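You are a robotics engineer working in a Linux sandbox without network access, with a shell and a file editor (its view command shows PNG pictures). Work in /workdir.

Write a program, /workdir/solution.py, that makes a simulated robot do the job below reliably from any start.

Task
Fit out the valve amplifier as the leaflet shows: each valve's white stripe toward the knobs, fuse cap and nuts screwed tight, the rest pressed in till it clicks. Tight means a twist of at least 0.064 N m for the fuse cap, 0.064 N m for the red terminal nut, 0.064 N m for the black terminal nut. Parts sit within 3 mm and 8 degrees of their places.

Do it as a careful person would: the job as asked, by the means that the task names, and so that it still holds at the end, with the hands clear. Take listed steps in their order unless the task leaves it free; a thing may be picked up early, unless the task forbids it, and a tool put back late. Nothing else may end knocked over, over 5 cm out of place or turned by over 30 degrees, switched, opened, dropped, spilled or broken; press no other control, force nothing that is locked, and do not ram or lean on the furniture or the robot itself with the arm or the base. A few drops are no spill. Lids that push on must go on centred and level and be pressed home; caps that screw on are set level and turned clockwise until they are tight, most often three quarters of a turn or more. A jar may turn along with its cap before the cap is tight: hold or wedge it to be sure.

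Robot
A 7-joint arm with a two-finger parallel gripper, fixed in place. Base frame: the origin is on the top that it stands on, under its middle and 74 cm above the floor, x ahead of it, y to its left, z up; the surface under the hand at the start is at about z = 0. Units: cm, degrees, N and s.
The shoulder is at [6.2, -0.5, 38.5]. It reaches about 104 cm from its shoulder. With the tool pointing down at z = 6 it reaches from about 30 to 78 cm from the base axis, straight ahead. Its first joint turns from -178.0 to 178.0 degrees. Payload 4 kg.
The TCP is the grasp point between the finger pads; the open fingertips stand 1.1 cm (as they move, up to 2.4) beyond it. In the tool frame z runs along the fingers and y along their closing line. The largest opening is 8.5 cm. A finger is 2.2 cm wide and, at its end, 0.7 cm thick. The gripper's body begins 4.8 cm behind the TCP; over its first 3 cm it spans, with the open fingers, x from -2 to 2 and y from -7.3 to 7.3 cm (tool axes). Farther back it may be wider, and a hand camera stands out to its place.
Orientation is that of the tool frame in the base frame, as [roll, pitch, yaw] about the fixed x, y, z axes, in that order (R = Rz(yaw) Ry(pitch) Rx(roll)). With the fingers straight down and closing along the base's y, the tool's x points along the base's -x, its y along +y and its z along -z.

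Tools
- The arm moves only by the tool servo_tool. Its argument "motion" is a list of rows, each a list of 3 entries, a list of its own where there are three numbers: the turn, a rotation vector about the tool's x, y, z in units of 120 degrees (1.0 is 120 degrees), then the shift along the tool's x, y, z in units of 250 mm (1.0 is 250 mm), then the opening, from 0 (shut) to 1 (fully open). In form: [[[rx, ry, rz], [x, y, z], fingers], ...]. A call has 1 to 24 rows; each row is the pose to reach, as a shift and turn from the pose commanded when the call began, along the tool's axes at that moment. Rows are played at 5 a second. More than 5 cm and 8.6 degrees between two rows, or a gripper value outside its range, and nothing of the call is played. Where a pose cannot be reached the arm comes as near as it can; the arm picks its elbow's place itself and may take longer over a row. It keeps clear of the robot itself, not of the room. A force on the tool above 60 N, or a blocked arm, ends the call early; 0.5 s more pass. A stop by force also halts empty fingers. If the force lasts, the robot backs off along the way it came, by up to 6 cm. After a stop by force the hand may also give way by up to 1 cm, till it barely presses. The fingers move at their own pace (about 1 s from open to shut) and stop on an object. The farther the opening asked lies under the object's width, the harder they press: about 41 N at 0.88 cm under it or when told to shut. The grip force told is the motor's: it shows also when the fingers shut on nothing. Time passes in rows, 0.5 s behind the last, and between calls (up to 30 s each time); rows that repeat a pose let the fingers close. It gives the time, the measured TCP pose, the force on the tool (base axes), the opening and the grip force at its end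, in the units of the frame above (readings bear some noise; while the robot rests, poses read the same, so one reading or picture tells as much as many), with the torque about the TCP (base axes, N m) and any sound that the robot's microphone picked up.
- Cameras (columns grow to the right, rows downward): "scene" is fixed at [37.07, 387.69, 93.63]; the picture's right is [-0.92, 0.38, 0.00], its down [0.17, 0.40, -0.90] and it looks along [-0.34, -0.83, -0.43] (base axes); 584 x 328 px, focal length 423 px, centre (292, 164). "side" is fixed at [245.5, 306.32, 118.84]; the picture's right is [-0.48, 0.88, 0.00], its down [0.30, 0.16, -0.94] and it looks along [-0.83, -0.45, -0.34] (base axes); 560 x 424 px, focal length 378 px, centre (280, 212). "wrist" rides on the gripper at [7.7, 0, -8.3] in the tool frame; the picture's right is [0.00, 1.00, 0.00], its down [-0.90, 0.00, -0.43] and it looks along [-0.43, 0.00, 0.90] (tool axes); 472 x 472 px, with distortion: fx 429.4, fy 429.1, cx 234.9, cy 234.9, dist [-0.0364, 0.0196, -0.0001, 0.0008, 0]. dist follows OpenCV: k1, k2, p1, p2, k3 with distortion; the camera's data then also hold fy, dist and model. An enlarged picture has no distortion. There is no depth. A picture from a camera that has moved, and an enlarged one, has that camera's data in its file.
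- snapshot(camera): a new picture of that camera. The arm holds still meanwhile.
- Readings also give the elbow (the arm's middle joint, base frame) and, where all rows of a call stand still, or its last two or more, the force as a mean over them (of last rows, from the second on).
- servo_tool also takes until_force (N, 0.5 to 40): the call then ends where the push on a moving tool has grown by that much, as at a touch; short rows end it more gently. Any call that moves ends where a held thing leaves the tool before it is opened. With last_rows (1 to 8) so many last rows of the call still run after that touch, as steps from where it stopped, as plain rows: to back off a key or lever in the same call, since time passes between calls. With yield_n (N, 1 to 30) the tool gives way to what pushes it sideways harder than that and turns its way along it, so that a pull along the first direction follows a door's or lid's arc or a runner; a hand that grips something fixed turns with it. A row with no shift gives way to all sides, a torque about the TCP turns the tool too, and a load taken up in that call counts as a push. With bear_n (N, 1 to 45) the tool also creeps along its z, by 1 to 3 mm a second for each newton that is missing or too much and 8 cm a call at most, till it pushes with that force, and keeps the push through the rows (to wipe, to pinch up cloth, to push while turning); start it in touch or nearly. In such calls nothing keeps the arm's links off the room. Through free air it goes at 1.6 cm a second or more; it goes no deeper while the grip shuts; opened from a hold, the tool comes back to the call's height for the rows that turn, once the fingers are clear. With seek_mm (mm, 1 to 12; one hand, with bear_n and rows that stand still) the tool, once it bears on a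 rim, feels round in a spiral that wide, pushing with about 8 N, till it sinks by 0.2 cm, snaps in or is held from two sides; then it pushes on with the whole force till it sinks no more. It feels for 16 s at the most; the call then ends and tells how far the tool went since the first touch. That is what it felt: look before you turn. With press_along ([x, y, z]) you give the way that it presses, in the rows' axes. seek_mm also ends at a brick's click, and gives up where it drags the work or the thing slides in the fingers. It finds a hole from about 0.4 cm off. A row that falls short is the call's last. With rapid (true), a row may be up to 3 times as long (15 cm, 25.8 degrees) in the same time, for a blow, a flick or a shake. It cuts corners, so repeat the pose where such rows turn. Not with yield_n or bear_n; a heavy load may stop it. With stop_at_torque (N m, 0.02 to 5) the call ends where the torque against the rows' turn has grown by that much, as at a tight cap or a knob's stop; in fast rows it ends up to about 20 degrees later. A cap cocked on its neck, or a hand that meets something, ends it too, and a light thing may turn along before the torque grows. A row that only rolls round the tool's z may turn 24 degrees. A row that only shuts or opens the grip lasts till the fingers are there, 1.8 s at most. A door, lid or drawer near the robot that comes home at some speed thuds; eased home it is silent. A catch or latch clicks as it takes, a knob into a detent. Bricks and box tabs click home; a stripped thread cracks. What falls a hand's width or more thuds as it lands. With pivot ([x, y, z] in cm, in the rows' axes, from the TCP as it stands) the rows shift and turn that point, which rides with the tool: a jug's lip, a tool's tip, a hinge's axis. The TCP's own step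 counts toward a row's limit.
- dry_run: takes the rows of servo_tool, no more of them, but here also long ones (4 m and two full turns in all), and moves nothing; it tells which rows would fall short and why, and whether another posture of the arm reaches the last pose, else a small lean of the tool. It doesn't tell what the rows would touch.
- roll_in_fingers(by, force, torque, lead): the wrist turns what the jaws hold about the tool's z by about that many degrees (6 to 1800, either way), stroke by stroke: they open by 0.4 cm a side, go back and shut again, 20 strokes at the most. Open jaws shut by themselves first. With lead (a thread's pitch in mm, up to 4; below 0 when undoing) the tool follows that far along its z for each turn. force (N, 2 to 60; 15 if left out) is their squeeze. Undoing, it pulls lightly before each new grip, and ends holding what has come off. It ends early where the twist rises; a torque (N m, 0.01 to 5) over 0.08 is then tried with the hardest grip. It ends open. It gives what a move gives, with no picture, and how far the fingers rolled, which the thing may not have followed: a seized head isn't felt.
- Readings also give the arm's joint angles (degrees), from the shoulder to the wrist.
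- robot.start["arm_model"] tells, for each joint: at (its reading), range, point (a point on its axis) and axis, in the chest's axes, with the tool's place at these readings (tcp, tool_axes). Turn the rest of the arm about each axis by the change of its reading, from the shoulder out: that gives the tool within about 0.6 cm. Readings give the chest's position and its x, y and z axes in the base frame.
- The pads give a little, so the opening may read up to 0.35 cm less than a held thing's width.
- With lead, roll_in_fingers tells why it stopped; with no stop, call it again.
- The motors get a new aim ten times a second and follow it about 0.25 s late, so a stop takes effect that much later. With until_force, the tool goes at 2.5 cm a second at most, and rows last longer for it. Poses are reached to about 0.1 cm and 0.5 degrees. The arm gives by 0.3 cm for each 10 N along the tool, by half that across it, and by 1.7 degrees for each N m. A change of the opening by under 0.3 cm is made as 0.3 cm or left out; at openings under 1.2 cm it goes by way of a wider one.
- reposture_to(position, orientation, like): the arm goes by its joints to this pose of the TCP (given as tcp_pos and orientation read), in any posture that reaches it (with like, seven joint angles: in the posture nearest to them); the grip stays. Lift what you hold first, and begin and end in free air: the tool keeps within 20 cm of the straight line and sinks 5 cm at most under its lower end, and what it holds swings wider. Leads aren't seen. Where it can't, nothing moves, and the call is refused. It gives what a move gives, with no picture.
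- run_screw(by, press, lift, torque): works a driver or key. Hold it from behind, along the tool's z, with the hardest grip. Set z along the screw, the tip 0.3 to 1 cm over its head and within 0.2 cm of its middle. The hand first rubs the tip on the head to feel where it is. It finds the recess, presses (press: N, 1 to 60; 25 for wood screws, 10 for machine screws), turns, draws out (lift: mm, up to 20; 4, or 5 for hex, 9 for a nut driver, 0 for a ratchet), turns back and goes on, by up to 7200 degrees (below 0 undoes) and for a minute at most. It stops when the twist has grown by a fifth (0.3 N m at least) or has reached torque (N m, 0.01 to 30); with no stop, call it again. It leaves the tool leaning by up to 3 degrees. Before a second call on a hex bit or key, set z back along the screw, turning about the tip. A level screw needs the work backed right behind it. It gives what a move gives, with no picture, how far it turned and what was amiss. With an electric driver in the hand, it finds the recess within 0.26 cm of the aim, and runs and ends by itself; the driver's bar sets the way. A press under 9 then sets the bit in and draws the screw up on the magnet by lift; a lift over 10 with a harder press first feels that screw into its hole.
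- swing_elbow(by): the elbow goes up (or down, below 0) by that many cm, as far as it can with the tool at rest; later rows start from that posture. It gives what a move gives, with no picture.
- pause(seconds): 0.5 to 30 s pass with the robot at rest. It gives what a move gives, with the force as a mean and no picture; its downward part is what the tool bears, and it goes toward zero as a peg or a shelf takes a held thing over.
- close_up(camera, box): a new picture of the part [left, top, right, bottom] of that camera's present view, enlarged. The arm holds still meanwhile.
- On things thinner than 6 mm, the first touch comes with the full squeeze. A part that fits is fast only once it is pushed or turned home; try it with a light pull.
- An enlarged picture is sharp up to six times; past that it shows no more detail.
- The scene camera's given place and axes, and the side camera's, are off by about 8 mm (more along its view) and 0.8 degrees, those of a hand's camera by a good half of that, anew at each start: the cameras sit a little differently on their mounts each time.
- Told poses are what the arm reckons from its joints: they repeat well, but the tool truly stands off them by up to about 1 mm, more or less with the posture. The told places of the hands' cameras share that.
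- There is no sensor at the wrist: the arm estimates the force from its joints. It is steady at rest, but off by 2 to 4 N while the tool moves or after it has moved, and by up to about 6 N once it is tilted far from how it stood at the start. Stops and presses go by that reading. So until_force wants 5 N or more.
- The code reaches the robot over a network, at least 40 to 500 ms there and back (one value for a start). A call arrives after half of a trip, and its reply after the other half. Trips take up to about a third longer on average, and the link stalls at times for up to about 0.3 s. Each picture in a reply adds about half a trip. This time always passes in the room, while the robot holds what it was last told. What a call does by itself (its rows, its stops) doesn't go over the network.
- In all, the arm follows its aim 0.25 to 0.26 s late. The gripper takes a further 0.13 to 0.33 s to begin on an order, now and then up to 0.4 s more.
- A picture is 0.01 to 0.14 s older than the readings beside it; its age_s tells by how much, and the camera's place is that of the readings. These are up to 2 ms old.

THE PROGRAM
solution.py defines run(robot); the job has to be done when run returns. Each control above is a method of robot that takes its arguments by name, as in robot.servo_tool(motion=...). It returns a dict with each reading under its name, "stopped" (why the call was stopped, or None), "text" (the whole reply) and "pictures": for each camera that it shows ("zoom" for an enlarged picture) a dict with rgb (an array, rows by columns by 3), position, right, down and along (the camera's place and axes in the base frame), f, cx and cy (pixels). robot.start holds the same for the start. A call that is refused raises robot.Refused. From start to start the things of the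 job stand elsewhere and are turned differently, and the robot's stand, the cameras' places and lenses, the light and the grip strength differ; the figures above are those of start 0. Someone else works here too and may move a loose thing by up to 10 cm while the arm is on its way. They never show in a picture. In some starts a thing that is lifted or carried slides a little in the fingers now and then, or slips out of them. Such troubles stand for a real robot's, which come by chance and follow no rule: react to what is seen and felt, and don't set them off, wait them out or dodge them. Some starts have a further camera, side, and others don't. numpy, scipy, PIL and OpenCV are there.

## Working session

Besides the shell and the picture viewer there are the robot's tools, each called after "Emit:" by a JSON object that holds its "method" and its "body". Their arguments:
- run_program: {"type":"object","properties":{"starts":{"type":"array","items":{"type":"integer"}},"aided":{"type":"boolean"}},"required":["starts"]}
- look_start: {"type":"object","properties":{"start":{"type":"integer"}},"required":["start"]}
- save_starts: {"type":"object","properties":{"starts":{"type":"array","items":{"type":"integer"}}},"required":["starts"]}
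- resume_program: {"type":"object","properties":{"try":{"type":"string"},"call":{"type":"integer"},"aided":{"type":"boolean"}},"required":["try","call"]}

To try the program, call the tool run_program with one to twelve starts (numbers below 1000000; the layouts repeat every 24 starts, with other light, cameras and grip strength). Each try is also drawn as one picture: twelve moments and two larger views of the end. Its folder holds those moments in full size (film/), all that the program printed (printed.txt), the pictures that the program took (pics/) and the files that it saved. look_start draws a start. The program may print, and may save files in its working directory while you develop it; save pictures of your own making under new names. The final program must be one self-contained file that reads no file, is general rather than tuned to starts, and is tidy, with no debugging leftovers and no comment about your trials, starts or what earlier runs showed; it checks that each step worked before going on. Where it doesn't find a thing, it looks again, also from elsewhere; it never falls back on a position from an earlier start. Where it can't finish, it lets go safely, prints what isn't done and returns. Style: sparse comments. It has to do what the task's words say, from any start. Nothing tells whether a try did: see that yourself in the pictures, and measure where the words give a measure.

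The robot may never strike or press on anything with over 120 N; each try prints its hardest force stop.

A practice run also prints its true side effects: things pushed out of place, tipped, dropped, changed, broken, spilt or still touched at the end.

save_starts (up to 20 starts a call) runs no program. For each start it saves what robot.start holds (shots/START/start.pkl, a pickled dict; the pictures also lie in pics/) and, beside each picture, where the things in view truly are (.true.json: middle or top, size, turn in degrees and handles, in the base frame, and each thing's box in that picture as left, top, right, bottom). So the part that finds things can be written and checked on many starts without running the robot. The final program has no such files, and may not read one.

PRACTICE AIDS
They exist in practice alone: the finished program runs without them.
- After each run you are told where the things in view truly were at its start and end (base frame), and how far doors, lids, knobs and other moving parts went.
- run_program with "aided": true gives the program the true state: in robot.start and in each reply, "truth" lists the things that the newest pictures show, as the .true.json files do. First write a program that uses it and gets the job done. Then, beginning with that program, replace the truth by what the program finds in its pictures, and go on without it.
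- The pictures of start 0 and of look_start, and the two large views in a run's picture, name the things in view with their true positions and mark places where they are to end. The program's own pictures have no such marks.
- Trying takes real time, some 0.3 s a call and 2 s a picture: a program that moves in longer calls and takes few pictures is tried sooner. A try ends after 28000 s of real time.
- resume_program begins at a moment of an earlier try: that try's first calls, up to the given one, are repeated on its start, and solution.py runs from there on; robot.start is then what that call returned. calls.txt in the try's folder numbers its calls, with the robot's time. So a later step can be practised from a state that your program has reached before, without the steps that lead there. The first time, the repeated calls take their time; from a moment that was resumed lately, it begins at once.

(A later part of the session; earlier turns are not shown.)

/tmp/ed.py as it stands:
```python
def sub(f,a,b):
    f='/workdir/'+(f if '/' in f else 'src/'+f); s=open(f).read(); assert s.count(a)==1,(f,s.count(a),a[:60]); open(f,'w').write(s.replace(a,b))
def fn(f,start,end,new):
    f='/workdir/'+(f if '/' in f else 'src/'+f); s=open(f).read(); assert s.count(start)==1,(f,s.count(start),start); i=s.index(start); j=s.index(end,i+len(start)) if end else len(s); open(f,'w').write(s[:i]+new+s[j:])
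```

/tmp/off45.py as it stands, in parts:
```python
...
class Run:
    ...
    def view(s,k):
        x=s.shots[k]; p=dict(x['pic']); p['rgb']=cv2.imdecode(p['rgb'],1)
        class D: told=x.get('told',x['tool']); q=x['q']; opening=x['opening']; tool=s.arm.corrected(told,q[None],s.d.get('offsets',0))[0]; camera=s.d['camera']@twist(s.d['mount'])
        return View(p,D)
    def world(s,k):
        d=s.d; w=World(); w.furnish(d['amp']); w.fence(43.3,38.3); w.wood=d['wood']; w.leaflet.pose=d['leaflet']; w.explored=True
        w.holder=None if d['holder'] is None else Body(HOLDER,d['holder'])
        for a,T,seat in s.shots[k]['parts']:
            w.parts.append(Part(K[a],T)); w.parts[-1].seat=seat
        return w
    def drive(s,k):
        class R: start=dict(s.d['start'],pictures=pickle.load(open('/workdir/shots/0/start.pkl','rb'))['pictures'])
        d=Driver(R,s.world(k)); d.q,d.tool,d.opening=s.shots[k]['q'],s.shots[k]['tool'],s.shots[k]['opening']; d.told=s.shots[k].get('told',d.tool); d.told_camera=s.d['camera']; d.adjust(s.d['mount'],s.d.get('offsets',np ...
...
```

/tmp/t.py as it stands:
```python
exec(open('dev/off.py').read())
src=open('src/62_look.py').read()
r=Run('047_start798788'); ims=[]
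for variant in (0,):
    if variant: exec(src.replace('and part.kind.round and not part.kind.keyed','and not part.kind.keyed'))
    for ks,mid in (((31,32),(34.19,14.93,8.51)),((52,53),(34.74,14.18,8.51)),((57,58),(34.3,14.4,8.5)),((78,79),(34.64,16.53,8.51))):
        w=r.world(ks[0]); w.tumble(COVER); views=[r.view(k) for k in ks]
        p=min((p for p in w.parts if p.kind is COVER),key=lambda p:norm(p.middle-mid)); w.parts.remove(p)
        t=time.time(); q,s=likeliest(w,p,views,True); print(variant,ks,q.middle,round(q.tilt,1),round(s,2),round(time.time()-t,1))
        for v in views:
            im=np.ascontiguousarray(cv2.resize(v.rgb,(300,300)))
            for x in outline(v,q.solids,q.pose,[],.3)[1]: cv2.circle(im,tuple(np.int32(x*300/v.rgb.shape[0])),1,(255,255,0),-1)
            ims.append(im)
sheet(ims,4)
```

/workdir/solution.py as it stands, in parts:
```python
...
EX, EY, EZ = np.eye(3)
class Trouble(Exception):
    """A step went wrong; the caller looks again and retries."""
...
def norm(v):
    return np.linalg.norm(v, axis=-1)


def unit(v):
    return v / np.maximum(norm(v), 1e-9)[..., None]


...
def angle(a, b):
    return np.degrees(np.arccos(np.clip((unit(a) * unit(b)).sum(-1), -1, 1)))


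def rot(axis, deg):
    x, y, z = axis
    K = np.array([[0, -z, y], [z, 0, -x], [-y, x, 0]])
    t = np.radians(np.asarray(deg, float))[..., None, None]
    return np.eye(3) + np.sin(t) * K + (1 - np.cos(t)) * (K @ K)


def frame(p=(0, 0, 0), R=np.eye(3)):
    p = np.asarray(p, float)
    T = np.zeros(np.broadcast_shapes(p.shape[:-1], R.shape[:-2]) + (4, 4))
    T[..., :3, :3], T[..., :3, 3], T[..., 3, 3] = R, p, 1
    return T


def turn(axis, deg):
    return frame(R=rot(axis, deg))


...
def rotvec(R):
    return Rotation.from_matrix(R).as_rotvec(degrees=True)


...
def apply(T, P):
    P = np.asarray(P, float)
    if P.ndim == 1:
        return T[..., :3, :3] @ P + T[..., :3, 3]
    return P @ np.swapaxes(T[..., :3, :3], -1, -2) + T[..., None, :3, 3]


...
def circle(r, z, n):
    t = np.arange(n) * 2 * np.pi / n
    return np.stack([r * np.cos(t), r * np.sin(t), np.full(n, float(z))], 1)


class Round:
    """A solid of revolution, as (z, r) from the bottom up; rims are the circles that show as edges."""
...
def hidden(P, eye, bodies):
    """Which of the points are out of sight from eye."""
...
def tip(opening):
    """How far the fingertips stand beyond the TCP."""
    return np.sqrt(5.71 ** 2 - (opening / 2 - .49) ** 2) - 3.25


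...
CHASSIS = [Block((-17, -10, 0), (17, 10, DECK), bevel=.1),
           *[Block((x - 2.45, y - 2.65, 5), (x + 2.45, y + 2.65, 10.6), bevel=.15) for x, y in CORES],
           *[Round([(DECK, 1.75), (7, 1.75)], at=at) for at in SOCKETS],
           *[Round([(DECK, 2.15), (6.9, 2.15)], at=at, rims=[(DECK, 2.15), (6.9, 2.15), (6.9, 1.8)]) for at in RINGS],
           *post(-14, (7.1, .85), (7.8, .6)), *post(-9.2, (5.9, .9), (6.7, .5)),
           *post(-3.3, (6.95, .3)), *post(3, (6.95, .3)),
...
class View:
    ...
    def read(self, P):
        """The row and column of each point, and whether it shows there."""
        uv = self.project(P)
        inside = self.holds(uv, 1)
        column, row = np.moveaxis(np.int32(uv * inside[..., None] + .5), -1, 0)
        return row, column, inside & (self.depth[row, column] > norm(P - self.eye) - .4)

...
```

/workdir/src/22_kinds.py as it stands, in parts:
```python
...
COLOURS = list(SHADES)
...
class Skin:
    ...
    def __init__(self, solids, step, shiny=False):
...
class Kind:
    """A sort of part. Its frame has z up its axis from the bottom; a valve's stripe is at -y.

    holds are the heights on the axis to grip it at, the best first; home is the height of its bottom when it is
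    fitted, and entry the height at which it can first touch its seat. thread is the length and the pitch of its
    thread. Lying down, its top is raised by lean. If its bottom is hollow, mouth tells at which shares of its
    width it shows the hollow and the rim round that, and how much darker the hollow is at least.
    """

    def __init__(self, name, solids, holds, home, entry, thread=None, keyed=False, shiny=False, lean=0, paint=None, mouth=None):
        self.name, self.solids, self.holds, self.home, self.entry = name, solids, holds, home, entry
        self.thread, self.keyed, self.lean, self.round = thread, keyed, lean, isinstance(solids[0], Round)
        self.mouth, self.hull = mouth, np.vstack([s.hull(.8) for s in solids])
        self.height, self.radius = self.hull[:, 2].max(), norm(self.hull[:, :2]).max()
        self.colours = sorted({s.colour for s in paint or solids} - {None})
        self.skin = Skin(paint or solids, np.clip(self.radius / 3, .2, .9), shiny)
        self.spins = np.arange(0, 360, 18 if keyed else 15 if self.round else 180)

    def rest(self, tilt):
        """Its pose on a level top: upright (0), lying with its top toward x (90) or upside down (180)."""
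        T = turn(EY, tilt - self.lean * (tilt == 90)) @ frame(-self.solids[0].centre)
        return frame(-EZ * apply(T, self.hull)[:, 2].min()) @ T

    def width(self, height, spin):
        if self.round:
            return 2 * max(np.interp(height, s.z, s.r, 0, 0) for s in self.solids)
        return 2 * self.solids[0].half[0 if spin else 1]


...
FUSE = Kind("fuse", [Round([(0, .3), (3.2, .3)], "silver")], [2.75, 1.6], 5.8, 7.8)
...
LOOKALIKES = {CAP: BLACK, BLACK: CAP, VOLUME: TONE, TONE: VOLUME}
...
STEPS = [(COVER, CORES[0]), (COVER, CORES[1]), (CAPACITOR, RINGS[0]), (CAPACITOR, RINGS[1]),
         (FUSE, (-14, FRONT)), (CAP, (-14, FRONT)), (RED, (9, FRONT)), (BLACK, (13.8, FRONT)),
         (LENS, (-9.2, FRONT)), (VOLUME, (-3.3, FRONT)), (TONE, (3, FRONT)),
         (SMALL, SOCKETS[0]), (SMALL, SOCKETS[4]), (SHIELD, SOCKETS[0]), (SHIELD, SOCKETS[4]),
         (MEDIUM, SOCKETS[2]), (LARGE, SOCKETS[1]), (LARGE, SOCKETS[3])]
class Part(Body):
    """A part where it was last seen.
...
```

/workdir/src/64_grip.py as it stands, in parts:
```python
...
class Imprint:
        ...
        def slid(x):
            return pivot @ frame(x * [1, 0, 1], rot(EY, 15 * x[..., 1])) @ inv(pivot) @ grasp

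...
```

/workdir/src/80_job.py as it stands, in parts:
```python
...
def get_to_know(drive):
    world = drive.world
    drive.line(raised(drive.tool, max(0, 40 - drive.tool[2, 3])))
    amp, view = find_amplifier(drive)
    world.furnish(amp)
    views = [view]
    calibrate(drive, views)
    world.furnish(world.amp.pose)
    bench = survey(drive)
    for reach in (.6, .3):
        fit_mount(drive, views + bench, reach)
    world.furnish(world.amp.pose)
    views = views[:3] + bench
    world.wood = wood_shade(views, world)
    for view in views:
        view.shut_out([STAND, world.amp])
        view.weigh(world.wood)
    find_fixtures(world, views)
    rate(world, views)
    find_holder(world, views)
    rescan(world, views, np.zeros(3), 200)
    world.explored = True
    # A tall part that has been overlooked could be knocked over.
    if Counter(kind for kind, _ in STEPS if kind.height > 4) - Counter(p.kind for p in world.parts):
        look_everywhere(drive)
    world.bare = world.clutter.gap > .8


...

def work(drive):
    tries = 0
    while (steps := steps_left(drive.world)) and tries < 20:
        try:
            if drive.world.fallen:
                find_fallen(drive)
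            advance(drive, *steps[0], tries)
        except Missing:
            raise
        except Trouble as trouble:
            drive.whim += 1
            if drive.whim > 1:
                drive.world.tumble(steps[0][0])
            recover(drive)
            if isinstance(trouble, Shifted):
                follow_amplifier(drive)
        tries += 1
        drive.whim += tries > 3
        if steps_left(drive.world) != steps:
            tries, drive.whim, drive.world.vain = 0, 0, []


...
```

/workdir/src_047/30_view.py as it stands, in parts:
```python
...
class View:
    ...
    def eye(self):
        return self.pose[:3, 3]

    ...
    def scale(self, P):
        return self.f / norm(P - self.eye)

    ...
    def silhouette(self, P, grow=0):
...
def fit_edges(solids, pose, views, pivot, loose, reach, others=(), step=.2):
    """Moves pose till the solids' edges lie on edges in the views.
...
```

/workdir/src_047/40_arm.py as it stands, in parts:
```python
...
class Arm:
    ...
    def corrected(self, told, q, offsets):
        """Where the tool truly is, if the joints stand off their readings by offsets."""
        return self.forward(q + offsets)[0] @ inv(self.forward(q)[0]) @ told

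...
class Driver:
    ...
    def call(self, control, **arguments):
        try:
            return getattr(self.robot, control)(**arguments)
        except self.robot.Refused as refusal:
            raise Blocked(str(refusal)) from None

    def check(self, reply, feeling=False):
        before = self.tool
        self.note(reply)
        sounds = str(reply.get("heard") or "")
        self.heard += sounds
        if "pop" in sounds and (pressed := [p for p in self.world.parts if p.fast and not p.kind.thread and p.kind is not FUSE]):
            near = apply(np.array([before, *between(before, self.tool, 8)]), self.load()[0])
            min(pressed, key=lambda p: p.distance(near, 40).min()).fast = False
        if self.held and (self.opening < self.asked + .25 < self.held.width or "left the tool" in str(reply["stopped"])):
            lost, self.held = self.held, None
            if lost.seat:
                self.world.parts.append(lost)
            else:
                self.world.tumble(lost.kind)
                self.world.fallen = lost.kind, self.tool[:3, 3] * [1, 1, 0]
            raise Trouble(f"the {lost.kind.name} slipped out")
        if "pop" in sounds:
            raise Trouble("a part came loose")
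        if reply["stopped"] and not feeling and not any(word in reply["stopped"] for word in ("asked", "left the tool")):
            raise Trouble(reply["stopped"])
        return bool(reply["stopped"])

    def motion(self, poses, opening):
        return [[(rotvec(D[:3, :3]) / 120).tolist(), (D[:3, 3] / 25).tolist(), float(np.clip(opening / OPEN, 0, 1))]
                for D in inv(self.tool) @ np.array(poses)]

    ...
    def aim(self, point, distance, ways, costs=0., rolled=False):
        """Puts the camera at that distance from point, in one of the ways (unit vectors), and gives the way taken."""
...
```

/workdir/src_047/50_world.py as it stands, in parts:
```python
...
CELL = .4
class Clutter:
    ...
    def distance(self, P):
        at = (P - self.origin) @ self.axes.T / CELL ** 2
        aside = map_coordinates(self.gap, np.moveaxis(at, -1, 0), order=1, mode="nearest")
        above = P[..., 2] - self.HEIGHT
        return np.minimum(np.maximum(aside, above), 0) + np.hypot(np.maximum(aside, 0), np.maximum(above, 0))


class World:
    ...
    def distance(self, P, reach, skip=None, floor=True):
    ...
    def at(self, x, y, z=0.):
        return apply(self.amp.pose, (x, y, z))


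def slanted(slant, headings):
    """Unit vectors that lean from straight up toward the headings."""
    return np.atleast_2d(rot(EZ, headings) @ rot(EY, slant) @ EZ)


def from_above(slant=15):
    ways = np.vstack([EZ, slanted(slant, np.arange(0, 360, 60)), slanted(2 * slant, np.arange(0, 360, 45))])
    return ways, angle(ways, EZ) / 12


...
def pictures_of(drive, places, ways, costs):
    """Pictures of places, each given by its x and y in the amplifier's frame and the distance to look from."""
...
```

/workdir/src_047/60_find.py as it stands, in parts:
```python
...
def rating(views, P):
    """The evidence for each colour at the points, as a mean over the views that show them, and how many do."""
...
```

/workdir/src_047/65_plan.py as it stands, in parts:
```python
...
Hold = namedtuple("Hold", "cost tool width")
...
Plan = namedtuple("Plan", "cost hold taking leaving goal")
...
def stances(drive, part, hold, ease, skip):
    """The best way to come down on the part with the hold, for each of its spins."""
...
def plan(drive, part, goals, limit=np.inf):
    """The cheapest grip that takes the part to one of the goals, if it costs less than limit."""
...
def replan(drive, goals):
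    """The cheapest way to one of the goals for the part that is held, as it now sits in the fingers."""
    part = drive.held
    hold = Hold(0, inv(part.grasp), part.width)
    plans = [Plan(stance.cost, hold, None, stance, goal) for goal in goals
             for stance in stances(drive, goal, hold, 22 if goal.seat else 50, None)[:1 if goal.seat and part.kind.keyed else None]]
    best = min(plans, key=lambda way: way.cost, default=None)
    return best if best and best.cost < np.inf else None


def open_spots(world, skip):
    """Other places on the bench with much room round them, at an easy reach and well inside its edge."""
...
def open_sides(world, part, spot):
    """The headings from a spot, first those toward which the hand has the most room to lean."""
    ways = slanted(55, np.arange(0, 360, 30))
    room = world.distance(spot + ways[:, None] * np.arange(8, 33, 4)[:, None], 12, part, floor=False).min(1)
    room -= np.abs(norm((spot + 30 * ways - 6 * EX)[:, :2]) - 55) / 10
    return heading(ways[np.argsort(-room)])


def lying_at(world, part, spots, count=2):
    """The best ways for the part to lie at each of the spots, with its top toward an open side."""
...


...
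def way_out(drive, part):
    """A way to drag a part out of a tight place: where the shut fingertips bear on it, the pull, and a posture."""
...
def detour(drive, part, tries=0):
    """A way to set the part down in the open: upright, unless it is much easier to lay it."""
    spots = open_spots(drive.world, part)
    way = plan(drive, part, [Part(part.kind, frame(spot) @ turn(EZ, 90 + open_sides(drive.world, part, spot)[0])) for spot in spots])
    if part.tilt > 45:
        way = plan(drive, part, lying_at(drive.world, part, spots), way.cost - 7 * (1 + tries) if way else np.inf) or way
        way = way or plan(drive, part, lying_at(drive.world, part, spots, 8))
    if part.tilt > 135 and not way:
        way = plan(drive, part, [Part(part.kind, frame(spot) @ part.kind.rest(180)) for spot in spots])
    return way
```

```bash
cd /workdir; dev/build.sh; python3 - <<'P'
import ast,collections
s=open('solution.py').read(); t=ast.parse(s)
loads=collections.Counter(n.id for n in ast.walk(t) if isinstance(n,ast.Name) and isinstance(n.ctx,ast.Load))
attrs=collections.Counter(n.attr for n in ast.walk(t) if isinstance(n,ast.Attribute) and isinstance(n.ctx,ast.Load))
for n in ast.walk(t):
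    if isinstance(n,(ast.FunctionDef,ast.ClassDef)) and not loads[n.name] and not attrs[n.name] and n.name[:2]!='__': print('unused def',n.name)
    if isinstance(n,ast.Attribute) and isinstance(n.ctx,ast.Store) and not attrs[n.attr]: print('unused attr',n.attr)
    if isinstance(n,ast.alias) and not loads[n.asname or n.name]: print('unused import',n.name)
    if isinstance(n,ast.FunctionDef):
        L={m.id for m in ast.walk(n) if isinstance(m,ast.Name) and isinstance(m.ctx,ast.Load)}
        for m in ast.walk(n):
            if isinstance(m,ast.Name) and isinstance(m.ctx,ast.Store) and m.id not in L and m.id!='_': print('unused local',n.name,m.id)
        for a in n.args.args:
            if a.arg not in L and a.arg!='self': print('unused arg',n.name,a.arg)
for n in t.body:
    if isinstance(n,ast.Assign):
        for m in ast.walk(n):
            if isinstance(m,ast.Name) and isinstance(m.ctx,ast.Store) and not loads[m.id]: print('unused global',m.id)
P
grep -nE '^.{121,}$' src/*.py | sed 's#src/##'
```

```text
unused def run
20_model.py:14:    return Block((-wide, -.6 * half, -half), (wide, norm(along) + .6 * half, half), T=frame((0, *a), rot(EX, heading(along))))
22_kinds.py:6:          "brown": [((-.65, .14, -.26), (.25, .09, .055)), ((-.65, .24, -.28), (.2, .06, .05)), ((-1.25, .32, -.06), (.35, .08, .11))],
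22_kinds.py:40:    def __init__(self, name, solids, holds, home, entry, thread=None, keyed=False, shiny=False, lean=0, paint=None, mouth=None):
22_kinds.py:66:    return Kind(name, solids, [(glass[1][0] + glass[2][0]) / 2, 2.4], 5.95, 7, keyed=True, lean=lean, paint=solids[:1] + inside)
22_kinds.py:70:    return Kind(name, [Round([(0, r), (top - .13, r)], "brown"), Round([(1.6, disc), (top, disc)], "silver", [(top, disc)])],
22_kinds.py:93:CAN = [Round([(0, 2.05), (9.8, 2.05)], "silver"), Round([(9.7, 1.2), (9.81, 1.2)], "dark"), Round([(-.01, 1.8), (.1, 1.8)], "dark")]
30_view.py:54:        """Rates each pixel from -1 to 1 for each of the colours. On the bench, the wood nearby tells how much light falls there."""
30_view.py:60:        small = cv2.resize(np.dstack([plain * shades[..., 0], plain + 1e-4]), None, fx=.125, fy=.125, interpolation=cv2.INTER_AREA)
40_arm.py:52:            miss = np.hstack([(T[..., :3, 3] - now[:, :3, 3]) / 30, (D - np.swapaxes(D, 1, 2))[:, [2, 0, 1], [1, 2, 0]] / 2])
40_arm.py:55:            q = q + np.degrees(J @ np.linalg.solve(np.swapaxes(J, 1, 2) @ J + 5e-4 * np.eye(6), miss[..., None]))[..., 0]
40_arm.py:83:        """Grows with an elbow that is low or behind the mast, with joints near their limits, and with a straight wrist."""
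40_arm.py:96:        middles = [elbow + t * (end - elbow) for end, ts in ((wrist, (.2, .4, .6, .8)), (self.shoulder, (.2, .38, .56))) for t in ts]
40_arm.py:117:        self.tool, self.force = self.arm.corrected(self.told, self.q[None], self.offsets)[0], np.array(reply["contact_force"])
40_arm.py:137:        if "pop" in sounds and (pressed := [p for p in self.world.parts if p.fast and not p.kind.thread and p.kind is not FUSE]):
40_arm.py:140:        if self.held and (self.opening < self.asked + .25 < self.held.width or "left the tool" in str(reply["stopped"])):
40_arm.py:150:        if reply["stopped"] and not feeling and not any(word in reply["stopped"] for word in ("asked", "left the tool")):
40_arm.py:163:        return self.check(self.call("servo_tool", motion=self.motion(poses, self.asked), **options), "seek_mm" in options)
40_arm.py:299:                if not good[0] or np.abs(q - stop).max() > 6 or (self.world.walls.distance(middles, 20) - radii).min() < 1 + len(poses) / 2:
40_arm.py:357:        batches = (batch[self.room(q[batch]) > 1] for batch in np.array_split(order, len(order) // 24 + 1) if len(batch))
50_world.py:17:        self.gap = np.minimum(distance_transform_edt(~self.taken) - distance_transform_edt(self.taken), 40) * CELL - CELL / 2
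50_world.py:34:        self.amp = self.leaflet = self.holder = self.clutter = self.wood = self.cells = self.bench = self.open_bench = None
50_world.py:45:        self.walls = Body([Block((right, -150, 0), (right + 20, 150, 200)), Block((-150, back, 0), (150, back + 20, 200)),
50_world.py:114:        match = cv2.matchTemplate(flat + np.float32(np.indices(flat.shape).sum(0) % 2 * 6), pattern, cv2.TM_CCOEFF_NORMED)
50_world.py:153:    """Fits the camera's mount, the joints' zeros and the amplifier's pose to the sockets. Tells how many views show any."""
50_world.py:194:            drive.aim(drive.world.at(*place + drive.dice.uniform(-4, 4, 2) * drive.world.explored, 2), distance, ways, costs)
50_world.py:201:    views = pictures_of(drive, [(4, 12, 40), (28, 22, 38), (32, 4, 34), (31, -17, 34), (12, -9, 34), (-8, -18, 36), (-27, -23, 38),
50_world.py:202:                                (-46, -16, 38), (-27, -2, 36), (-49, 4, 36), (-45, 23, 38), (-26, 23, 38), (-12, 13, 30)], *from_above())
50_world.py:205:    return views + pictures_of(drive, [(-34, 12, 42), (-38, 0, 38), (-28, -16, 40), (30, 18, 40), (28, -6, 38)], ways, costs)
60_find.py:64:    cells = cells[np.max([rating(views, cells + key)[0][..., [COLOURS.index(c) for c in colours]] for key in keys], (0, -1)) > .1]
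60_find.py:88:    """The parts on the points of floor that are seen. The one that explains the most goes first and hides its pixels from the rest."""
60_find.py:151:        dark += shows * (cv2.GaussianBlur(grey, (0, 0), 1.5 * px) - cv2.GaussianBlur(grey, (0, 0), .4 * px))[row, column]
60_find.py:181:    known = [p for p in world.parts if not p.seat and (p.kind is not FUSE or p.lying) and norm((p.middle - middle)[:2]) < radius
62_look.py:6:    others = [b for b in world.bodies() if b is not part and b is not world.walls and b.distance(part.middle[None], 15) < 15]
62_look.py:9:    part.pose, share = fit_edges(part.solids, part.pose, views, pivot, loose, min(shift, .6 * part.kind.radius), others, step)
62_look.py:20:    if abs(level - rest.bottom) < .3 and norm(rotvec(rest.pose[:3, :3].T @ part.pose[:3, :3])) < (3 if kind.height > 4 else 8):
62_look.py:30:    options = [from_above(), (np.vstack([ways, unit(ways + .45 * EZ)]), np.r_[costs + np.zeros(24), costs + np.full(24, 2)])]
62_look.py:51:        inner, outer = (view.sample(grey, view.project(apply(pose, circle(kind.radius * share, 0, 24)))) for share in (hollow, rim))
62_look.py:62:    turns = [turn(EY, 0), turn(EY, 180)] + [turn(axis, a) for axis in (EX, EY) for a in (90, -90) if not part.kind.round]
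62_look.py:67:        facing = [[v for v in views if unit(v.eye - T[:3, 3]) @ T[:3, 2] < -.35 and not hidden(T[None, :3, 3], v.eye, others)[0]]
62_look.py:69:        depths = [np.mean([hollowness(part.kind, T, v, drive.world.wood) for v in some] or [0]) for T, some in zip(poses, facing)]
62_look.py:134:        rivals += [Part(kind, T @ turn(EZ, spin), part.score) for T in poses for spin in ((0,) if kind.round else (0, 90))]
62_look.py:138:        middles = {tuple(p.middle) for p in (part, rivals[np.argmax(shares)])} if part.kind.round else [part.middle + .7 * EZ]
62_look.py:152:    near = [p for p in world.parts if not p.seat and p.kind in (kind, LOOKALIKES.get(kind)) and norm(p.middle - guess.middle) < 3]
62_look.py:177:        pose, share = max((fit_edges(CHASSIS, seed, [view], seed, np.multiply([2, 2, .001, .01, .01, 4], reach), reach, step=.4)
64_grip.py:27:        k = np.nonzero(view.silhouette(apply(part.pose, part.kind.hull), .15 * view.scale(part.middle))[uv[:, 1], uv[:, 0]])[0]
64_grip.py:38:        """The part's pose in the tool's frame: grasp, unless the views show clearly that it has slid between the pads."""
64_grip.py:53:                met = np.minimum(met, np.where(shows, np.exp(-(gaps[self.ways[::stride], row, column] / blur) ** 2), .15))
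65_plan.py:20:    across = [(1.5 * k + .3 * (lean < 0), frame(EZ * height, rot(EZ, spin) @ rot(EY, 180 + lean)), kind.width(height, spin))
65_plan.py:21:              for (k, height), lean, spin in product(enumerate(kind.holds), {*leans, *-leans}, (0,) if kind.round else (0, 90))]
65_plan.py:23:    endwise = [(12, frame(EZ * kind.height / 2, rot(EX, a)), kind.height) for a in (90, -90) if kind.round and kind.height < 7]
65_plan.py:50:    return tools, np.where((lean < 92) & (np.abs(roll) < 40) & (corners > .1), (lean / ease) ** 2 + (roll / 18) ** 2, np.inf)
65_plan.py:99:    options = [(cost + hold_tools(goal, hold, ease)[1].min(), hold, goal) for cost, hold in options if cost < limit for goal in goals]
65_plan.py:130:             for stance in stances(drive, goal, hold, 22 if goal.seat else 50, None)[:1 if goal.seat and part.kind.keyed else None]]
65_plan.py:167:    probe = np.vstack([circle(r, z, 12) for r, z in ((part.kind.radius + .8, 0), (part.kind.radius + 1.6, 0), (4, 3), (6, 7))])
65_plan.py:177:    spots = np.vstack([crest.mean(0), (crest.mean(0) + 4 * crest[np.unique((crest @ circle(1, 0, 4).T).argmax(0))]) / 5])
65_plan.py:186:    room = world.distance(hull + np.multiply.outer([0, .25, .5, .75, 1], pulls)[:, :, None], 1, part, floor=False).min(2)
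65_plan.py:191:        paths = np.stack([touches @ frame(-back * EZ) for back in (9, 6, 3)] + [frame(share * pull) @ touches for share in (0, .5, 1)]
65_plan.py:208:    way = plan(drive, part, [Part(part.kind, frame(spot) @ turn(EZ, 90 + open_sides(drive.world, part, spot)[0])) for spot in spots])
65_plan.py:210:        way = plan(drive, part, lying_at(drive.world, part, spots), way.cost - 7 * (1 + tries) if way else np.inf) or way
70_handle.py:205:            options += stances(drive, part, Hold(0, top @ frame((1.1 * np.sign(lean), 0, -tip(opening))), opening), 15, None)
80_job.py:81:                     and (p.kind is kind or p.kind is LOOKALIKES.get(kind) and not p.checked)), key=promise, default=None)
80_job.py:95:    gaps = {p: part.distance(apply(p.pose, p.kind.hull), 9).min() for p in drive.world.parts if p is not part and not p.seat}
80_job.py:118:    if awkward and (part.lying or kind.height < 3 or not kind.round) and not part.seat and (out := way_out(drive, part)):
80_job.py:150:    return [(kind, place) for kind, place in STEPS if not any(p.kind is kind and p.seat == place and p.fast for p in world.parts)]
```

```bash
cd /workdir; cp solution.py /tmp/before.py; cp -r src /tmp/src_before; python3 - <<'P'
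exec(open('dev/ed.py').read())
sub('22_kinds.py','''    def __init__(self, name, solids, holds, home, entry, thread=None, keyed=False, shiny=False, lean=0, paint=None, mouth=None):''','''    def __init__(self, name, solids, holds, home, entry,
                 thread=None, keyed=False, shiny=False, lean=0, paint=None, mouth=None):''')
sub('22_kinds.py','''    width it shows the hollow and the rim round that, and how much darker the hollow is at least.''','''    width it shows the hollow and the rim round that, and the least contrast that the hollow has.''')
sub('30_view.py','''"""Rates each pixel from -1 to 1 for each of the colours. On the bench, the wood nearby tells how much light falls there."""''','''"""Rates each pixel from -1 to 1 for each colour. On the bench, the wood nearby tells how light it is there."""''')
sub('40_arm.py','''"""Grows with an elbow that is low or behind the mast, with joints near their limits, and with a straight wrist."""''','''"""Grows with an elbow that is low or behind the mast, joints near their limits, and a straight wrist."""''')
sub('40_arm.py','''        self.tool, self.force = self.arm.corrected(self.told, self.q[None], self.offsets)[0], np.array(reply["contact_force"])''','''        self.tool = self.arm.corrected(self.told, self.q[None], self.offsets)[0]
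        self.force = np.array(reply["contact_force"])''')
sub('40_arm.py','''        if "pop" in sounds and (pressed := [p for p in self.world.parts if p.fast and not p.kind.thread and p.kind is not FUSE]):''','''        pressed = [p for p in self.world.parts if p.fast and not p.kind.thread and p.kind is not FUSE]
        if "pop" in sounds and pressed:''')
sub('40_arm.py','''        sounds = str(reply.get("heard") or "")''','''        sounds, stop = str(reply.get("heard") or ""), reply["stopped"] or ""''')
sub('40_arm.py','''"left the tool" in str(reply["stopped"])):''','''"left the tool" in stop):''')
sub('40_arm.py','''        if reply["stopped"] and not feeling and not any(word in reply["stopped"] for word in ("asked", "left the tool")):
            raise Trouble(reply["stopped"])
        return bool(reply["stopped"])''','''        if stop and not feeling and not any(word in stop for word in ("asked", "left the tool")):
            raise Trouble(stop)
        return bool(stop)''')
sub('40_arm.py','''        return self.check(self.call("servo_tool", motion=self.motion(poses, self.asked), **options), "seek_mm" in options)''','''        reply = self.call("servo_tool", motion=self.motion(poses, self.asked), **options)
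        return self.check(reply, feeling="seek_mm" in options)''')
sub('40_arm.py','''            q = q + np.degrees(J @ np.linalg.solve(np.swapaxes(J, 1, 2) @ J + 5e-4 * np.eye(6), miss[..., None]))[..., 0]''','''            damped = np.swapaxes(J, 1, 2) @ J + 5e-4 * np.eye(6)
            q = q + np.degrees(J @ np.linalg.solve(damped, miss[..., None]))[..., 0]''')
sub('40_arm.py','''                if not good[0] or np.abs(q - stop).max() > 6 or (self.world.walls.distance(middles, 20) - radii).min() < 1 + len(poses) / 2:''','''                to_wall = (self.world.walls.distance(middles, 20) - radii).min()
                if not good[0] or np.abs(q - stop).max() > 6 or to_wall < 1 + len(poses) / 2:''')
sub('50_world.py','''        self.gap = np.minimum(distance_transform_edt(~self.taken) - distance_transform_edt(self.taken), 40) * CELL - CELL / 2''','''        steps = distance_transform_edt(~self.taken) - distance_transform_edt(self.taken)
        self.gap = np.minimum(steps, 40) * CELL - CELL / 2''')
sub('50_world.py','''        self.amp = self.leaflet = self.holder = self.clutter = self.wood = self.cells = self.bench = self.open_bench = None''','''        self.amp = self.leaflet = self.holder = self.clutter = None
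        self.wood = self.cells = self.bench = self.open_bench = None''')
sub('50_world.py','''        match = cv2.matchTemplate(flat + np.float32(np.indices(flat.shape).sum(0) % 2 * 6), pattern, cv2.TM_CCOEFF_NORMED)''','''        grain = np.float32(np.indices(flat.shape).sum(0) % 2 * 6)
        match = cv2.matchTemplate(flat + grain, pattern, cv2.TM_CCOEFF_NORMED)''')
sub('50_world.py','''"""Fits the camera's mount, the joints' zeros and the amplifier's pose to the sockets. Tells how many views show any."""''','''"""Fits the camera's mount, the joints' zeros and the amplifier to the sockets. Tells how many views show any."""''')
sub('50_world.py','''            drive.aim(drive.world.at(*place + drive.dice.uniform(-4, 4, 2) * drive.world.explored, 2), distance, ways, costs)''','''            x, y = place + drive.dice.uniform(-4, 4, 2) * drive.world.explored
            drive.aim(drive.world.at(x, y, 2), distance, ways, costs)''')
fn('50_world.py','    views = pictures_of(drive, [(4, 12, 40)',None,'''    above = [(4, 12, 40), (28, 22, 38), (32, 4, 34), (31, -17, 34), (12, -9, 34), (-8, -18, 36), (-27, -23, 38),
             (-46, -16, 38), (-27, -2, 36), (-49, 4, 36), (-45, 23, 38), (-26, 23, 38), (-12, 13, 30)]
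    aslant = [(-34, 12, 42), (-38, 0, 38), (-28, -16, 40), (30, 18, 40), (28, -6, 38)]
    ways = slanted(45, np.arange(0, 360, 30))
    costs = angle(ways, -drive.world.amp.pose[:3, 1]) / 60
    return pictures_of(drive, above, *from_above()) + pictures_of(drive, aslant, ways, costs)
''')
sub('60_find.py','''    cells = cells[np.max([rating(views, cells + key)[0][..., [COLOURS.index(c) for c in colours]] for key in keys], (0, -1)) > .1]''','''    columns = [COLOURS.index(colour) for colour in colours]
    cells = cells[np.max([rating(views, cells + key)[0][..., columns] for key in keys], (0, -1)) > .1]''')
sub('60_find.py','''"""The parts on the points of floor that are seen. The one that explains the most goes first and hides its pixels from the rest."""''','''"""The parts on the seen points of floor. The one that explains the most hides its pixels from the rest."""''')
sub('60_find.py','''        dark += shows * (cv2.GaussianBlur(grey, (0, 0), 1.5 * px) - cv2.GaussianBlur(grey, (0, 0), .4 * px))[row, column]''','''        spots = cv2.GaussianBlur(grey, (0, 0), 1.5 * px) - cv2.GaussianBlur(grey, (0, 0), .4 * px)
        dark += shows * spots[row, column]''')
sub('60_find.py','''    known = [p for p in world.parts if not p.seat and (p.kind is not FUSE or p.lying) and norm((p.middle - middle)[:2]) < radius
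             and rating(''','''    known = [p for p in world.parts if not p.seat and (p.kind is not FUSE or p.lying)
             and norm((p.middle - middle)[:2]) < radius and rating(''')
sub('62_look.py','''    part.pose, share = fit_edges(part.solids, part.pose, views, pivot, loose, min(shift, .6 * part.kind.radius), others, step)''','''    reach = min(shift, .6 * part.kind.radius)
    part.pose, share = fit_edges(part.solids, part.pose, views, pivot, loose, reach, others, step)''')
sub('62_look.py','''    if abs(level - rest.bottom) < .3 and norm(rotvec(rest.pose[:3, :3].T @ part.pose[:3, :3])) < (3 if kind.height > 4 else 8):''','''    askew = norm(rotvec(rest.pose[:3, :3].T @ part.pose[:3, :3]))
    if abs(level - rest.bottom) < .3 and askew < (3 if kind.height > 4 else 8):''')
sub('62_look.py','''    turns = [turn(EY, 0), turn(EY, 180)] + [turn(axis, a) for axis in (EX, EY) for a in (90, -90) if not part.kind.round]''','''    turns = [turn(EY, 0), turn(EY, 180)]
    turns += [turn(axis, a) for axis in (EX, EY) for a in (90, -90) if not part.kind.round]''')
sub('62_look.py','''        facing = [[v for v in views if unit(v.eye - T[:3, 3]) @ T[:3, 2] < -.35 and not hidden(T[None, :3, 3], v.eye, others)[0]]
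                  for T in poses]''','''        facing = [[v for v in views if unit(v.eye - T[:3, 3]) @ T[:3, 2] < -.35
                   and not hidden(T[None, :3, 3], v.eye, others)[0]] for T in poses]''')
sub('62_look.py','''        middles = {tuple(p.middle) for p in (part, rivals[np.argmax(shares)])} if part.kind.round else [part.middle + .7 * EZ]
        spins, shift = ((0,), .7) if part.kind.round else ((0, 30, 60), 1.5)
''','''        if part.kind.round:
            middles, spins, shift = {tuple(p.middle) for p in (part, rivals[np.argmax(shares)])}, (0,), .7
        else:
            middles, spins, shift = [part.middle + .7 * EZ], (0, 30, 60), 1.5
''')
sub('62_look.py','''        pose, share = max((fit_edges(CHASSIS, seed, [view], seed, np.multiply([2, 2, .001, .01, .01, 4], reach), reach, step=.4)''','''        loose = np.multiply([2, 2, .001, .01, .01, 4], reach)
        pose, share = max((fit_edges(CHASSIS, seed, [view], seed, loose, reach, step=.4)''')
sub('64_grip.py','''        k = np.nonzero(view.silhouette(apply(part.pose, part.kind.hull), .15 * view.scale(part.middle))[uv[:, 1], uv[:, 0]])[0]''','''        mask = view.silhouette(apply(part.pose, part.kind.hull), .15 * view.scale(part.middle))
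        k = np.nonzero(mask[uv[:, 1], uv[:, 0]])[0]''')
sub('64_grip.py','''"""The part's pose in the tool's frame: grasp, unless the views show clearly that it has slid between the pads."""''','''"""The part's pose in the tool's frame: grasp, unless the views show clearly that it has slid."""''')
sub('64_grip.py','''                met = np.minimum(met, np.where(shows, np.exp(-(gaps[self.ways[::stride], row, column] / blur) ** 2), .15))''','''                near = np.exp(-(gaps[self.ways[::stride], row, column] / blur) ** 2)
                met = np.minimum(met, np.where(shows, near, .15))''')
sub('65_plan.py','''    across = [(1.5 * k + .3 * (lean < 0), frame(EZ * height, rot(EZ, spin) @ rot(EY, 180 + lean)), kind.width(height, spin))
              for (k, height), lean, spin in product(enumerate(kind.holds), {*leans, *-leans}, (0,) if kind.round else (0, 90))]''','''    spins = (0,) if kind.round else (0, 90)
    across = [(1.5 * k + .3 * (lean < 0), frame(EZ * z, rot(EZ, spin) @ rot(EY, 180 + lean)), kind.width(z, spin))
              for (k, z), lean, spin in product(enumerate(kind.holds), {*leans, *-leans}, spins)]''')
sub('65_plan.py','''    return tools, np.where((lean < 92) & (np.abs(roll) < 40) & (corners > .1), (lean / ease) ** 2 + (roll / 18) ** 2, np.inf)''','''    possible = (lean < 92) & (np.abs(roll) < 40) & (corners > .1)
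    return tools, np.where(possible, (lean / ease) ** 2 + (roll / 18) ** 2, np.inf)''')
sub('65_plan.py','''    plans = [Plan(stance.cost, hold, None, stance, goal) for goal in goals
             for stance in stances(drive, goal, hold, 22 if goal.seat else 50, None)[:1 if goal.seat and part.kind.keyed else None]]''','''    plans = []
    for goal in goals:
        spun = stances(drive, goal, hold, 22 if goal.seat else 50, None)
        plans += [Plan(s.cost, hold, None, s, goal) for s in (spun[:1] if goal.seat and part.kind.keyed else spun)]''')
sub('65_plan.py','''    spots = np.vstack([crest.mean(0), (crest.mean(0) + 4 * crest[np.unique((crest @ circle(1, 0, 4).T).argmax(0))]) / 5])''','''    ends = crest[np.unique((crest @ circle(1, 0, 4).T).argmax(0))]
    spots = np.vstack([crest.mean(0), (crest.mean(0) + 4 * ends) / 5])''')
sub('65_plan.py','''    room = world.distance(hull + np.multiply.outer([0, .25, .5, .75, 1], pulls)[:, :, None], 1, part, floor=False).min(2)''','''    swept = hull + np.multiply.outer([0, .25, .5, .75, 1], pulls)[:, :, None]
    room = world.distance(swept, 1, part, floor=False).min(2)''')
sub('65_plan.py','''        paths = np.stack([touches @ frame(-back * EZ) for back in (9, 6, 3)] + [frame(share * pull) @ touches for share in (0, .5, 1)]
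''','''        paths = np.stack([touches @ frame(-back * EZ) for back in (9, 6, 3)]
                         + [frame(share * pull) @ touches for share in (0, .5, 1)]
''')
fn('65_plan.py','    spots = open_spots(drive.world, part)\n    way = plan(','    if part.tilt > 135','''    world = drive.world
    spots = open_spots(world, part)
    upright = [Part(part.kind, frame(spot) @ turn(EZ, 90 + open_sides(world, part, spot)[0])) for spot in spots]
    way = plan(drive, part, upright)
    if part.tilt > 45:
        way = plan(drive, part, lying_at(world, part, spots), way.cost - 7 * (1 + tries) if way else np.inf) or way
        way = way or plan(drive, part, lying_at(world, part, spots, 8))
''')
sub('70_handle.py','''            options += stances(drive, part, Hold(0, top @ frame((1.1 * np.sign(lean), 0, -tip(opening))), opening), 15, None)''','''            hold = Hold(0, top @ frame((1.1 * np.sign(lean), 0, -tip(opening))), opening)
            options += stances(drive, part, hold, 15, None)''')
sub('80_job.py','''                     and (p.kind is kind or p.kind is LOOKALIKES.get(kind) and not p.checked)), key=promise, default=None)''','''                     and (p.kind is kind or p.kind is LOOKALIKES.get(kind) and not p.checked)),
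                    key=promise, default=None)''')
sub('80_job.py','''    if awkward and (part.lying or kind.height < 3 or not kind.round) and not part.seat and (out := way_out(drive, part)):''','''    steady = part.lying or kind.height < 3 or not kind.round
    if awkward and steady and not part.seat and (out := way_out(drive, part)):''')
import tokenize,io,glob
for f in sorted(glob.glob('src/*.py')):
    while True:
        s=open(f).read(); lines=s.split('\n'); stack=[]; cands={}; prev=None
        for t in tokenize.generate_tokens(io.StringIO(s).readline):
            r,c=t.start
            if len(lines[r-1] if r<=len(lines) else '')>120 and stack and prev and prev.end[0]==r:
                pr={'for':0,'if':.5,'and':1,'or':1}.get(t.string, 1 if prev.string==',' else None)
                if pr is not None:
                    a,b=lines[r-1][:c].rstrip(),' '*stack[-1]+lines[r-1][c:]
                    if len(a)<=120 and len(b)<=120: cands.setdefault(r,[]).append((len(stack)*3+pr+abs(len(a)-90)/100,a,b))
            if t.type==tokenize.OP and t.string in '([{': stack.append(t.end[1])
            if t.type==tokenize.OP and t.string in ')]}': stack.pop()
            prev=t
        if not cands: break
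        r=min(cands); _,a,b=min(cands[r]); lines[r-1:r]=[a,b]; print(a+'\n'+b); open(f,'w').write('\n'.join(lines))
P
grep -nE '^.{121,}$' src/*.py
```

```text
    return Block((-wide, -.6 * half, -half), (wide, norm(along) + .6 * half, half),
                 T=frame((0, *a), rot(EX, heading(along))))
          "brown": [((-.65, .14, -.26), (.25, .09, .055)), ((-.65, .24, -.28), (.2, .06, .05)),
                    ((-1.25, .32, -.06), (.35, .08, .11))],
    return Kind(name, solids, [(glass[1][0] + glass[2][0]) / 2, 2.4], 5.95, 7, keyed=True,
                lean=lean, paint=solids[:1] + inside)
    return Kind(name,
                [Round([(0, r), (top - .13, r)], "brown"), Round([(1.6, disc), (top, disc)], "silver", [(top, disc)])],
CAN = [Round([(0, 2.05), (9.8, 2.05)], "silver"), Round([(9.7, 1.2), (9.81, 1.2)], "dark"),
       Round([(-.01, 1.8), (.1, 1.8)], "dark")]
        small = cv2.resize(np.dstack([plain * shades[..., 0], plain + 1e-4]), None, fx=.125,
                           fy=.125, interpolation=cv2.INTER_AREA)
            miss = np.hstack([(T[..., :3, 3] - now[:, :3, 3]) / 30,
                              (D - np.swapaxes(D, 1, 2))[:, [2, 0, 1], [1, 2, 0]] / 2])
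        middles = [elbow + t * (end - elbow) for end, ts in ((wrist, (.2, .4, .6, .8)), (self.shoulder, (.2, .38, .56)))
                   for t in ts]
        batches = (batch[self.room(q[batch]) > 1]
                   for batch in np.array_split(order, len(order) // 24 + 1) if len(batch))
        self.walls = Body([Block((right, -150, 0), (right + 20, 150, 200)),
                           Block((-150, back, 0), (150, back + 20, 200)),
    others = [b for b in world.bodies()
              if b is not part and b is not world.walls and b.distance(part.middle[None], 15) < 15]
    options = [from_above(),
               (np.vstack([ways, unit(ways + .45 * EZ)]), np.r_[costs + np.zeros(24), costs + np.full(24, 2)])]
        inner, outer = (view.sample(grey, view.project(apply(pose, circle(kind.radius * share, 0, 24))))
                        for share in (hollow, rim))
        depths = [np.mean([hollowness(part.kind, T, v, drive.world.wood) for v in some] or [0])
                  for T, some in zip(poses, facing)]
        rivals += [Part(kind, T @ turn(EZ, spin), part.score) for T in poses
                   for spin in ((0,) if kind.round else (0, 90))]
    near = [p for p in world.parts if not p.seat and p.kind in (kind, LOOKALIKES.get(kind))
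            and norm(p.middle - guess.middle) < 3]
    endwise = [(12, frame(EZ * kind.height / 2, rot(EX, a)), kind.height)
               for a in (90, -90) if kind.round and kind.height < 7]
    options = [(cost + hold_tools(goal, hold, ease)[1].min(), hold, goal)
               for cost, hold in options if cost < limit for goal in goals]
    probe = np.vstack([circle(r, z, 12)
                       for r, z in ((part.kind.radius + .8, 0), (part.kind.radius + 1.6, 0), (4, 3), (6, 7))])
    gaps = {p: part.distance(apply(p.pose, p.kind.hull), 9).min()
            for p in drive.world.parts if p is not part and not p.seat}
    return [(kind, place)
            for kind, place in STEPS if not any(p.kind is kind and p.seat == place and p.fast for p in world.parts)]
```

```bash
cd /workdir; export OMP_NUM_THREADS=1 OPENBLAS_NUM_THREADS=1; python3 - <<'P'
exec(open('dev/ed.py').read())
sub('22_kinds.py','''5.95, 7, keyed=True,
                lean=lean, paint''','''5.95, 7,
                keyed=True, lean=lean, paint''')
sub('22_kinds.py','''    return Kind(name,
                [Round([(0, r), (top - .13, r)], "brown"), Round([(1.6, disc), (top, disc)], "silver", [(top, disc)])],
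                [1], 5.9, 6.95, mouth=(.09, .5, .45))''','''    solids = [Round([(0, r), (top - .13, r)], "brown"), Round([(1.6, disc), (top, disc)], "silver", [(top, disc)])]
    return Kind(name, solids, [1], 5.9, 6.95, mouth=(.09, .5, .45))''')
sub('30_view.py','''None, fx=.125,
                           fy=.125, interp''','''None,
                           fx=.125, fy=.125, interp''')
sub('40_arm.py','''        middles = [elbow + t * (end - elbow) for end, ts in ((wrist, (.2, .4, .6, .8)), (self.shoulder, (.2, .38, .56)))
                   for t in ts]''','''        middles = [elbow + t * (wrist - elbow) for t in (.2, .4, .6, .8)]
        middles += [elbow + t * (self.shoulder - elbow) for t in (.2, .38, .56)]''')
sub('80_job.py','''    return [(kind, place)
            for kind, place in STEPS if not any(''','''    return [(kind, place) for kind, place in STEPS
            if not any(''')
sub('80_job.py','''        except Trouble as trouble:
            drive.whim += 1''','''        except (Trouble, ValueError) as trouble:
            drive.whim += 1''')
sub('80_job.py','''def work(drive):
''','''def work(drive):
    """Takes the steps in their order. After a mishap or a fit that fails, it looks again and varies its choices."""
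''')
sub('80_job.py','''    except Trouble as trouble:
        print(f"Stopped''','''    except (Trouble, ValueError) as trouble:
        print(f"Stopped''')
P
dev/build.sh dev/dbg.py && dev/build.sh && wc -l solution.py && grep -nE "note_|print\(|open\(|pickle|truth|sleep" solution.py; grep -n "#" solution.py | grep -v -- "# ----" | cut -c1-140; python3 /tmp/t.py; rm -rf src_048; cp -r src src_048
python3 -c "
import secrets; print([secrets.randbelow(999000)+1000 for _ in range(10)])"
```

```text
2478 solution.py
2025:    part.imprint = Imprint(part, held_picture(drive))
2471:        print(f"Stopped: {trouble}.")
2478:        print("Not done:", ", ".join(kind.name for kind, _ in steps))
309:# The robot's plate, foot and column, and the mast with its head.
322:# The amplifier's frame has x to the right and y toward the back; the knobs are at -y.
348:# Brightness, red over green and green over blue, as logarithms beside the bench's wood:
349:# means and spreads, in full light and, where that differs, in shadow or on an upright side.
448:# The leaflet's order.
562:        # Before a wall, the leaflet or the robot, a colourless pixel proves nothing.
1501:    # With a rim too thin to show, the inner walls tell: they differ in light, and one is nearly black.
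1588:        # It may lean on something.
1733:# Ways to come down: how much wider than the part, how far to one side of it, and a cost.
1749:    # A grip from end to end serves to bring a lying part into the open.
1844:            # The glass has flats, and the jaws hold it best on those.
1847:            # It is set down with its stripe where that can be seen.
2220:            # Once the part is tight, the fingers slip on it.
2277:        # Pressing a short part could let the fingers slip down onto the deck.
2310:    # A tall part that has been overlooked could be knocked over.
0 (31, 32) [33.89 14.19  9.53] 88.4 0.6 6.8
0 (52, 53) [33.88 14.26  9.59] 90.1 0.63 6.4
0 (57, 58) [33.91 16.19  9.6 ] 87.2 0.31 9.7
0 (78, 79) [33.6  16.24  9.42] 88.1 0.6 10.8
[697764, 611406, 490662, 524466, 39318, 534258, 422675, 364931, 126493, 213233]
```

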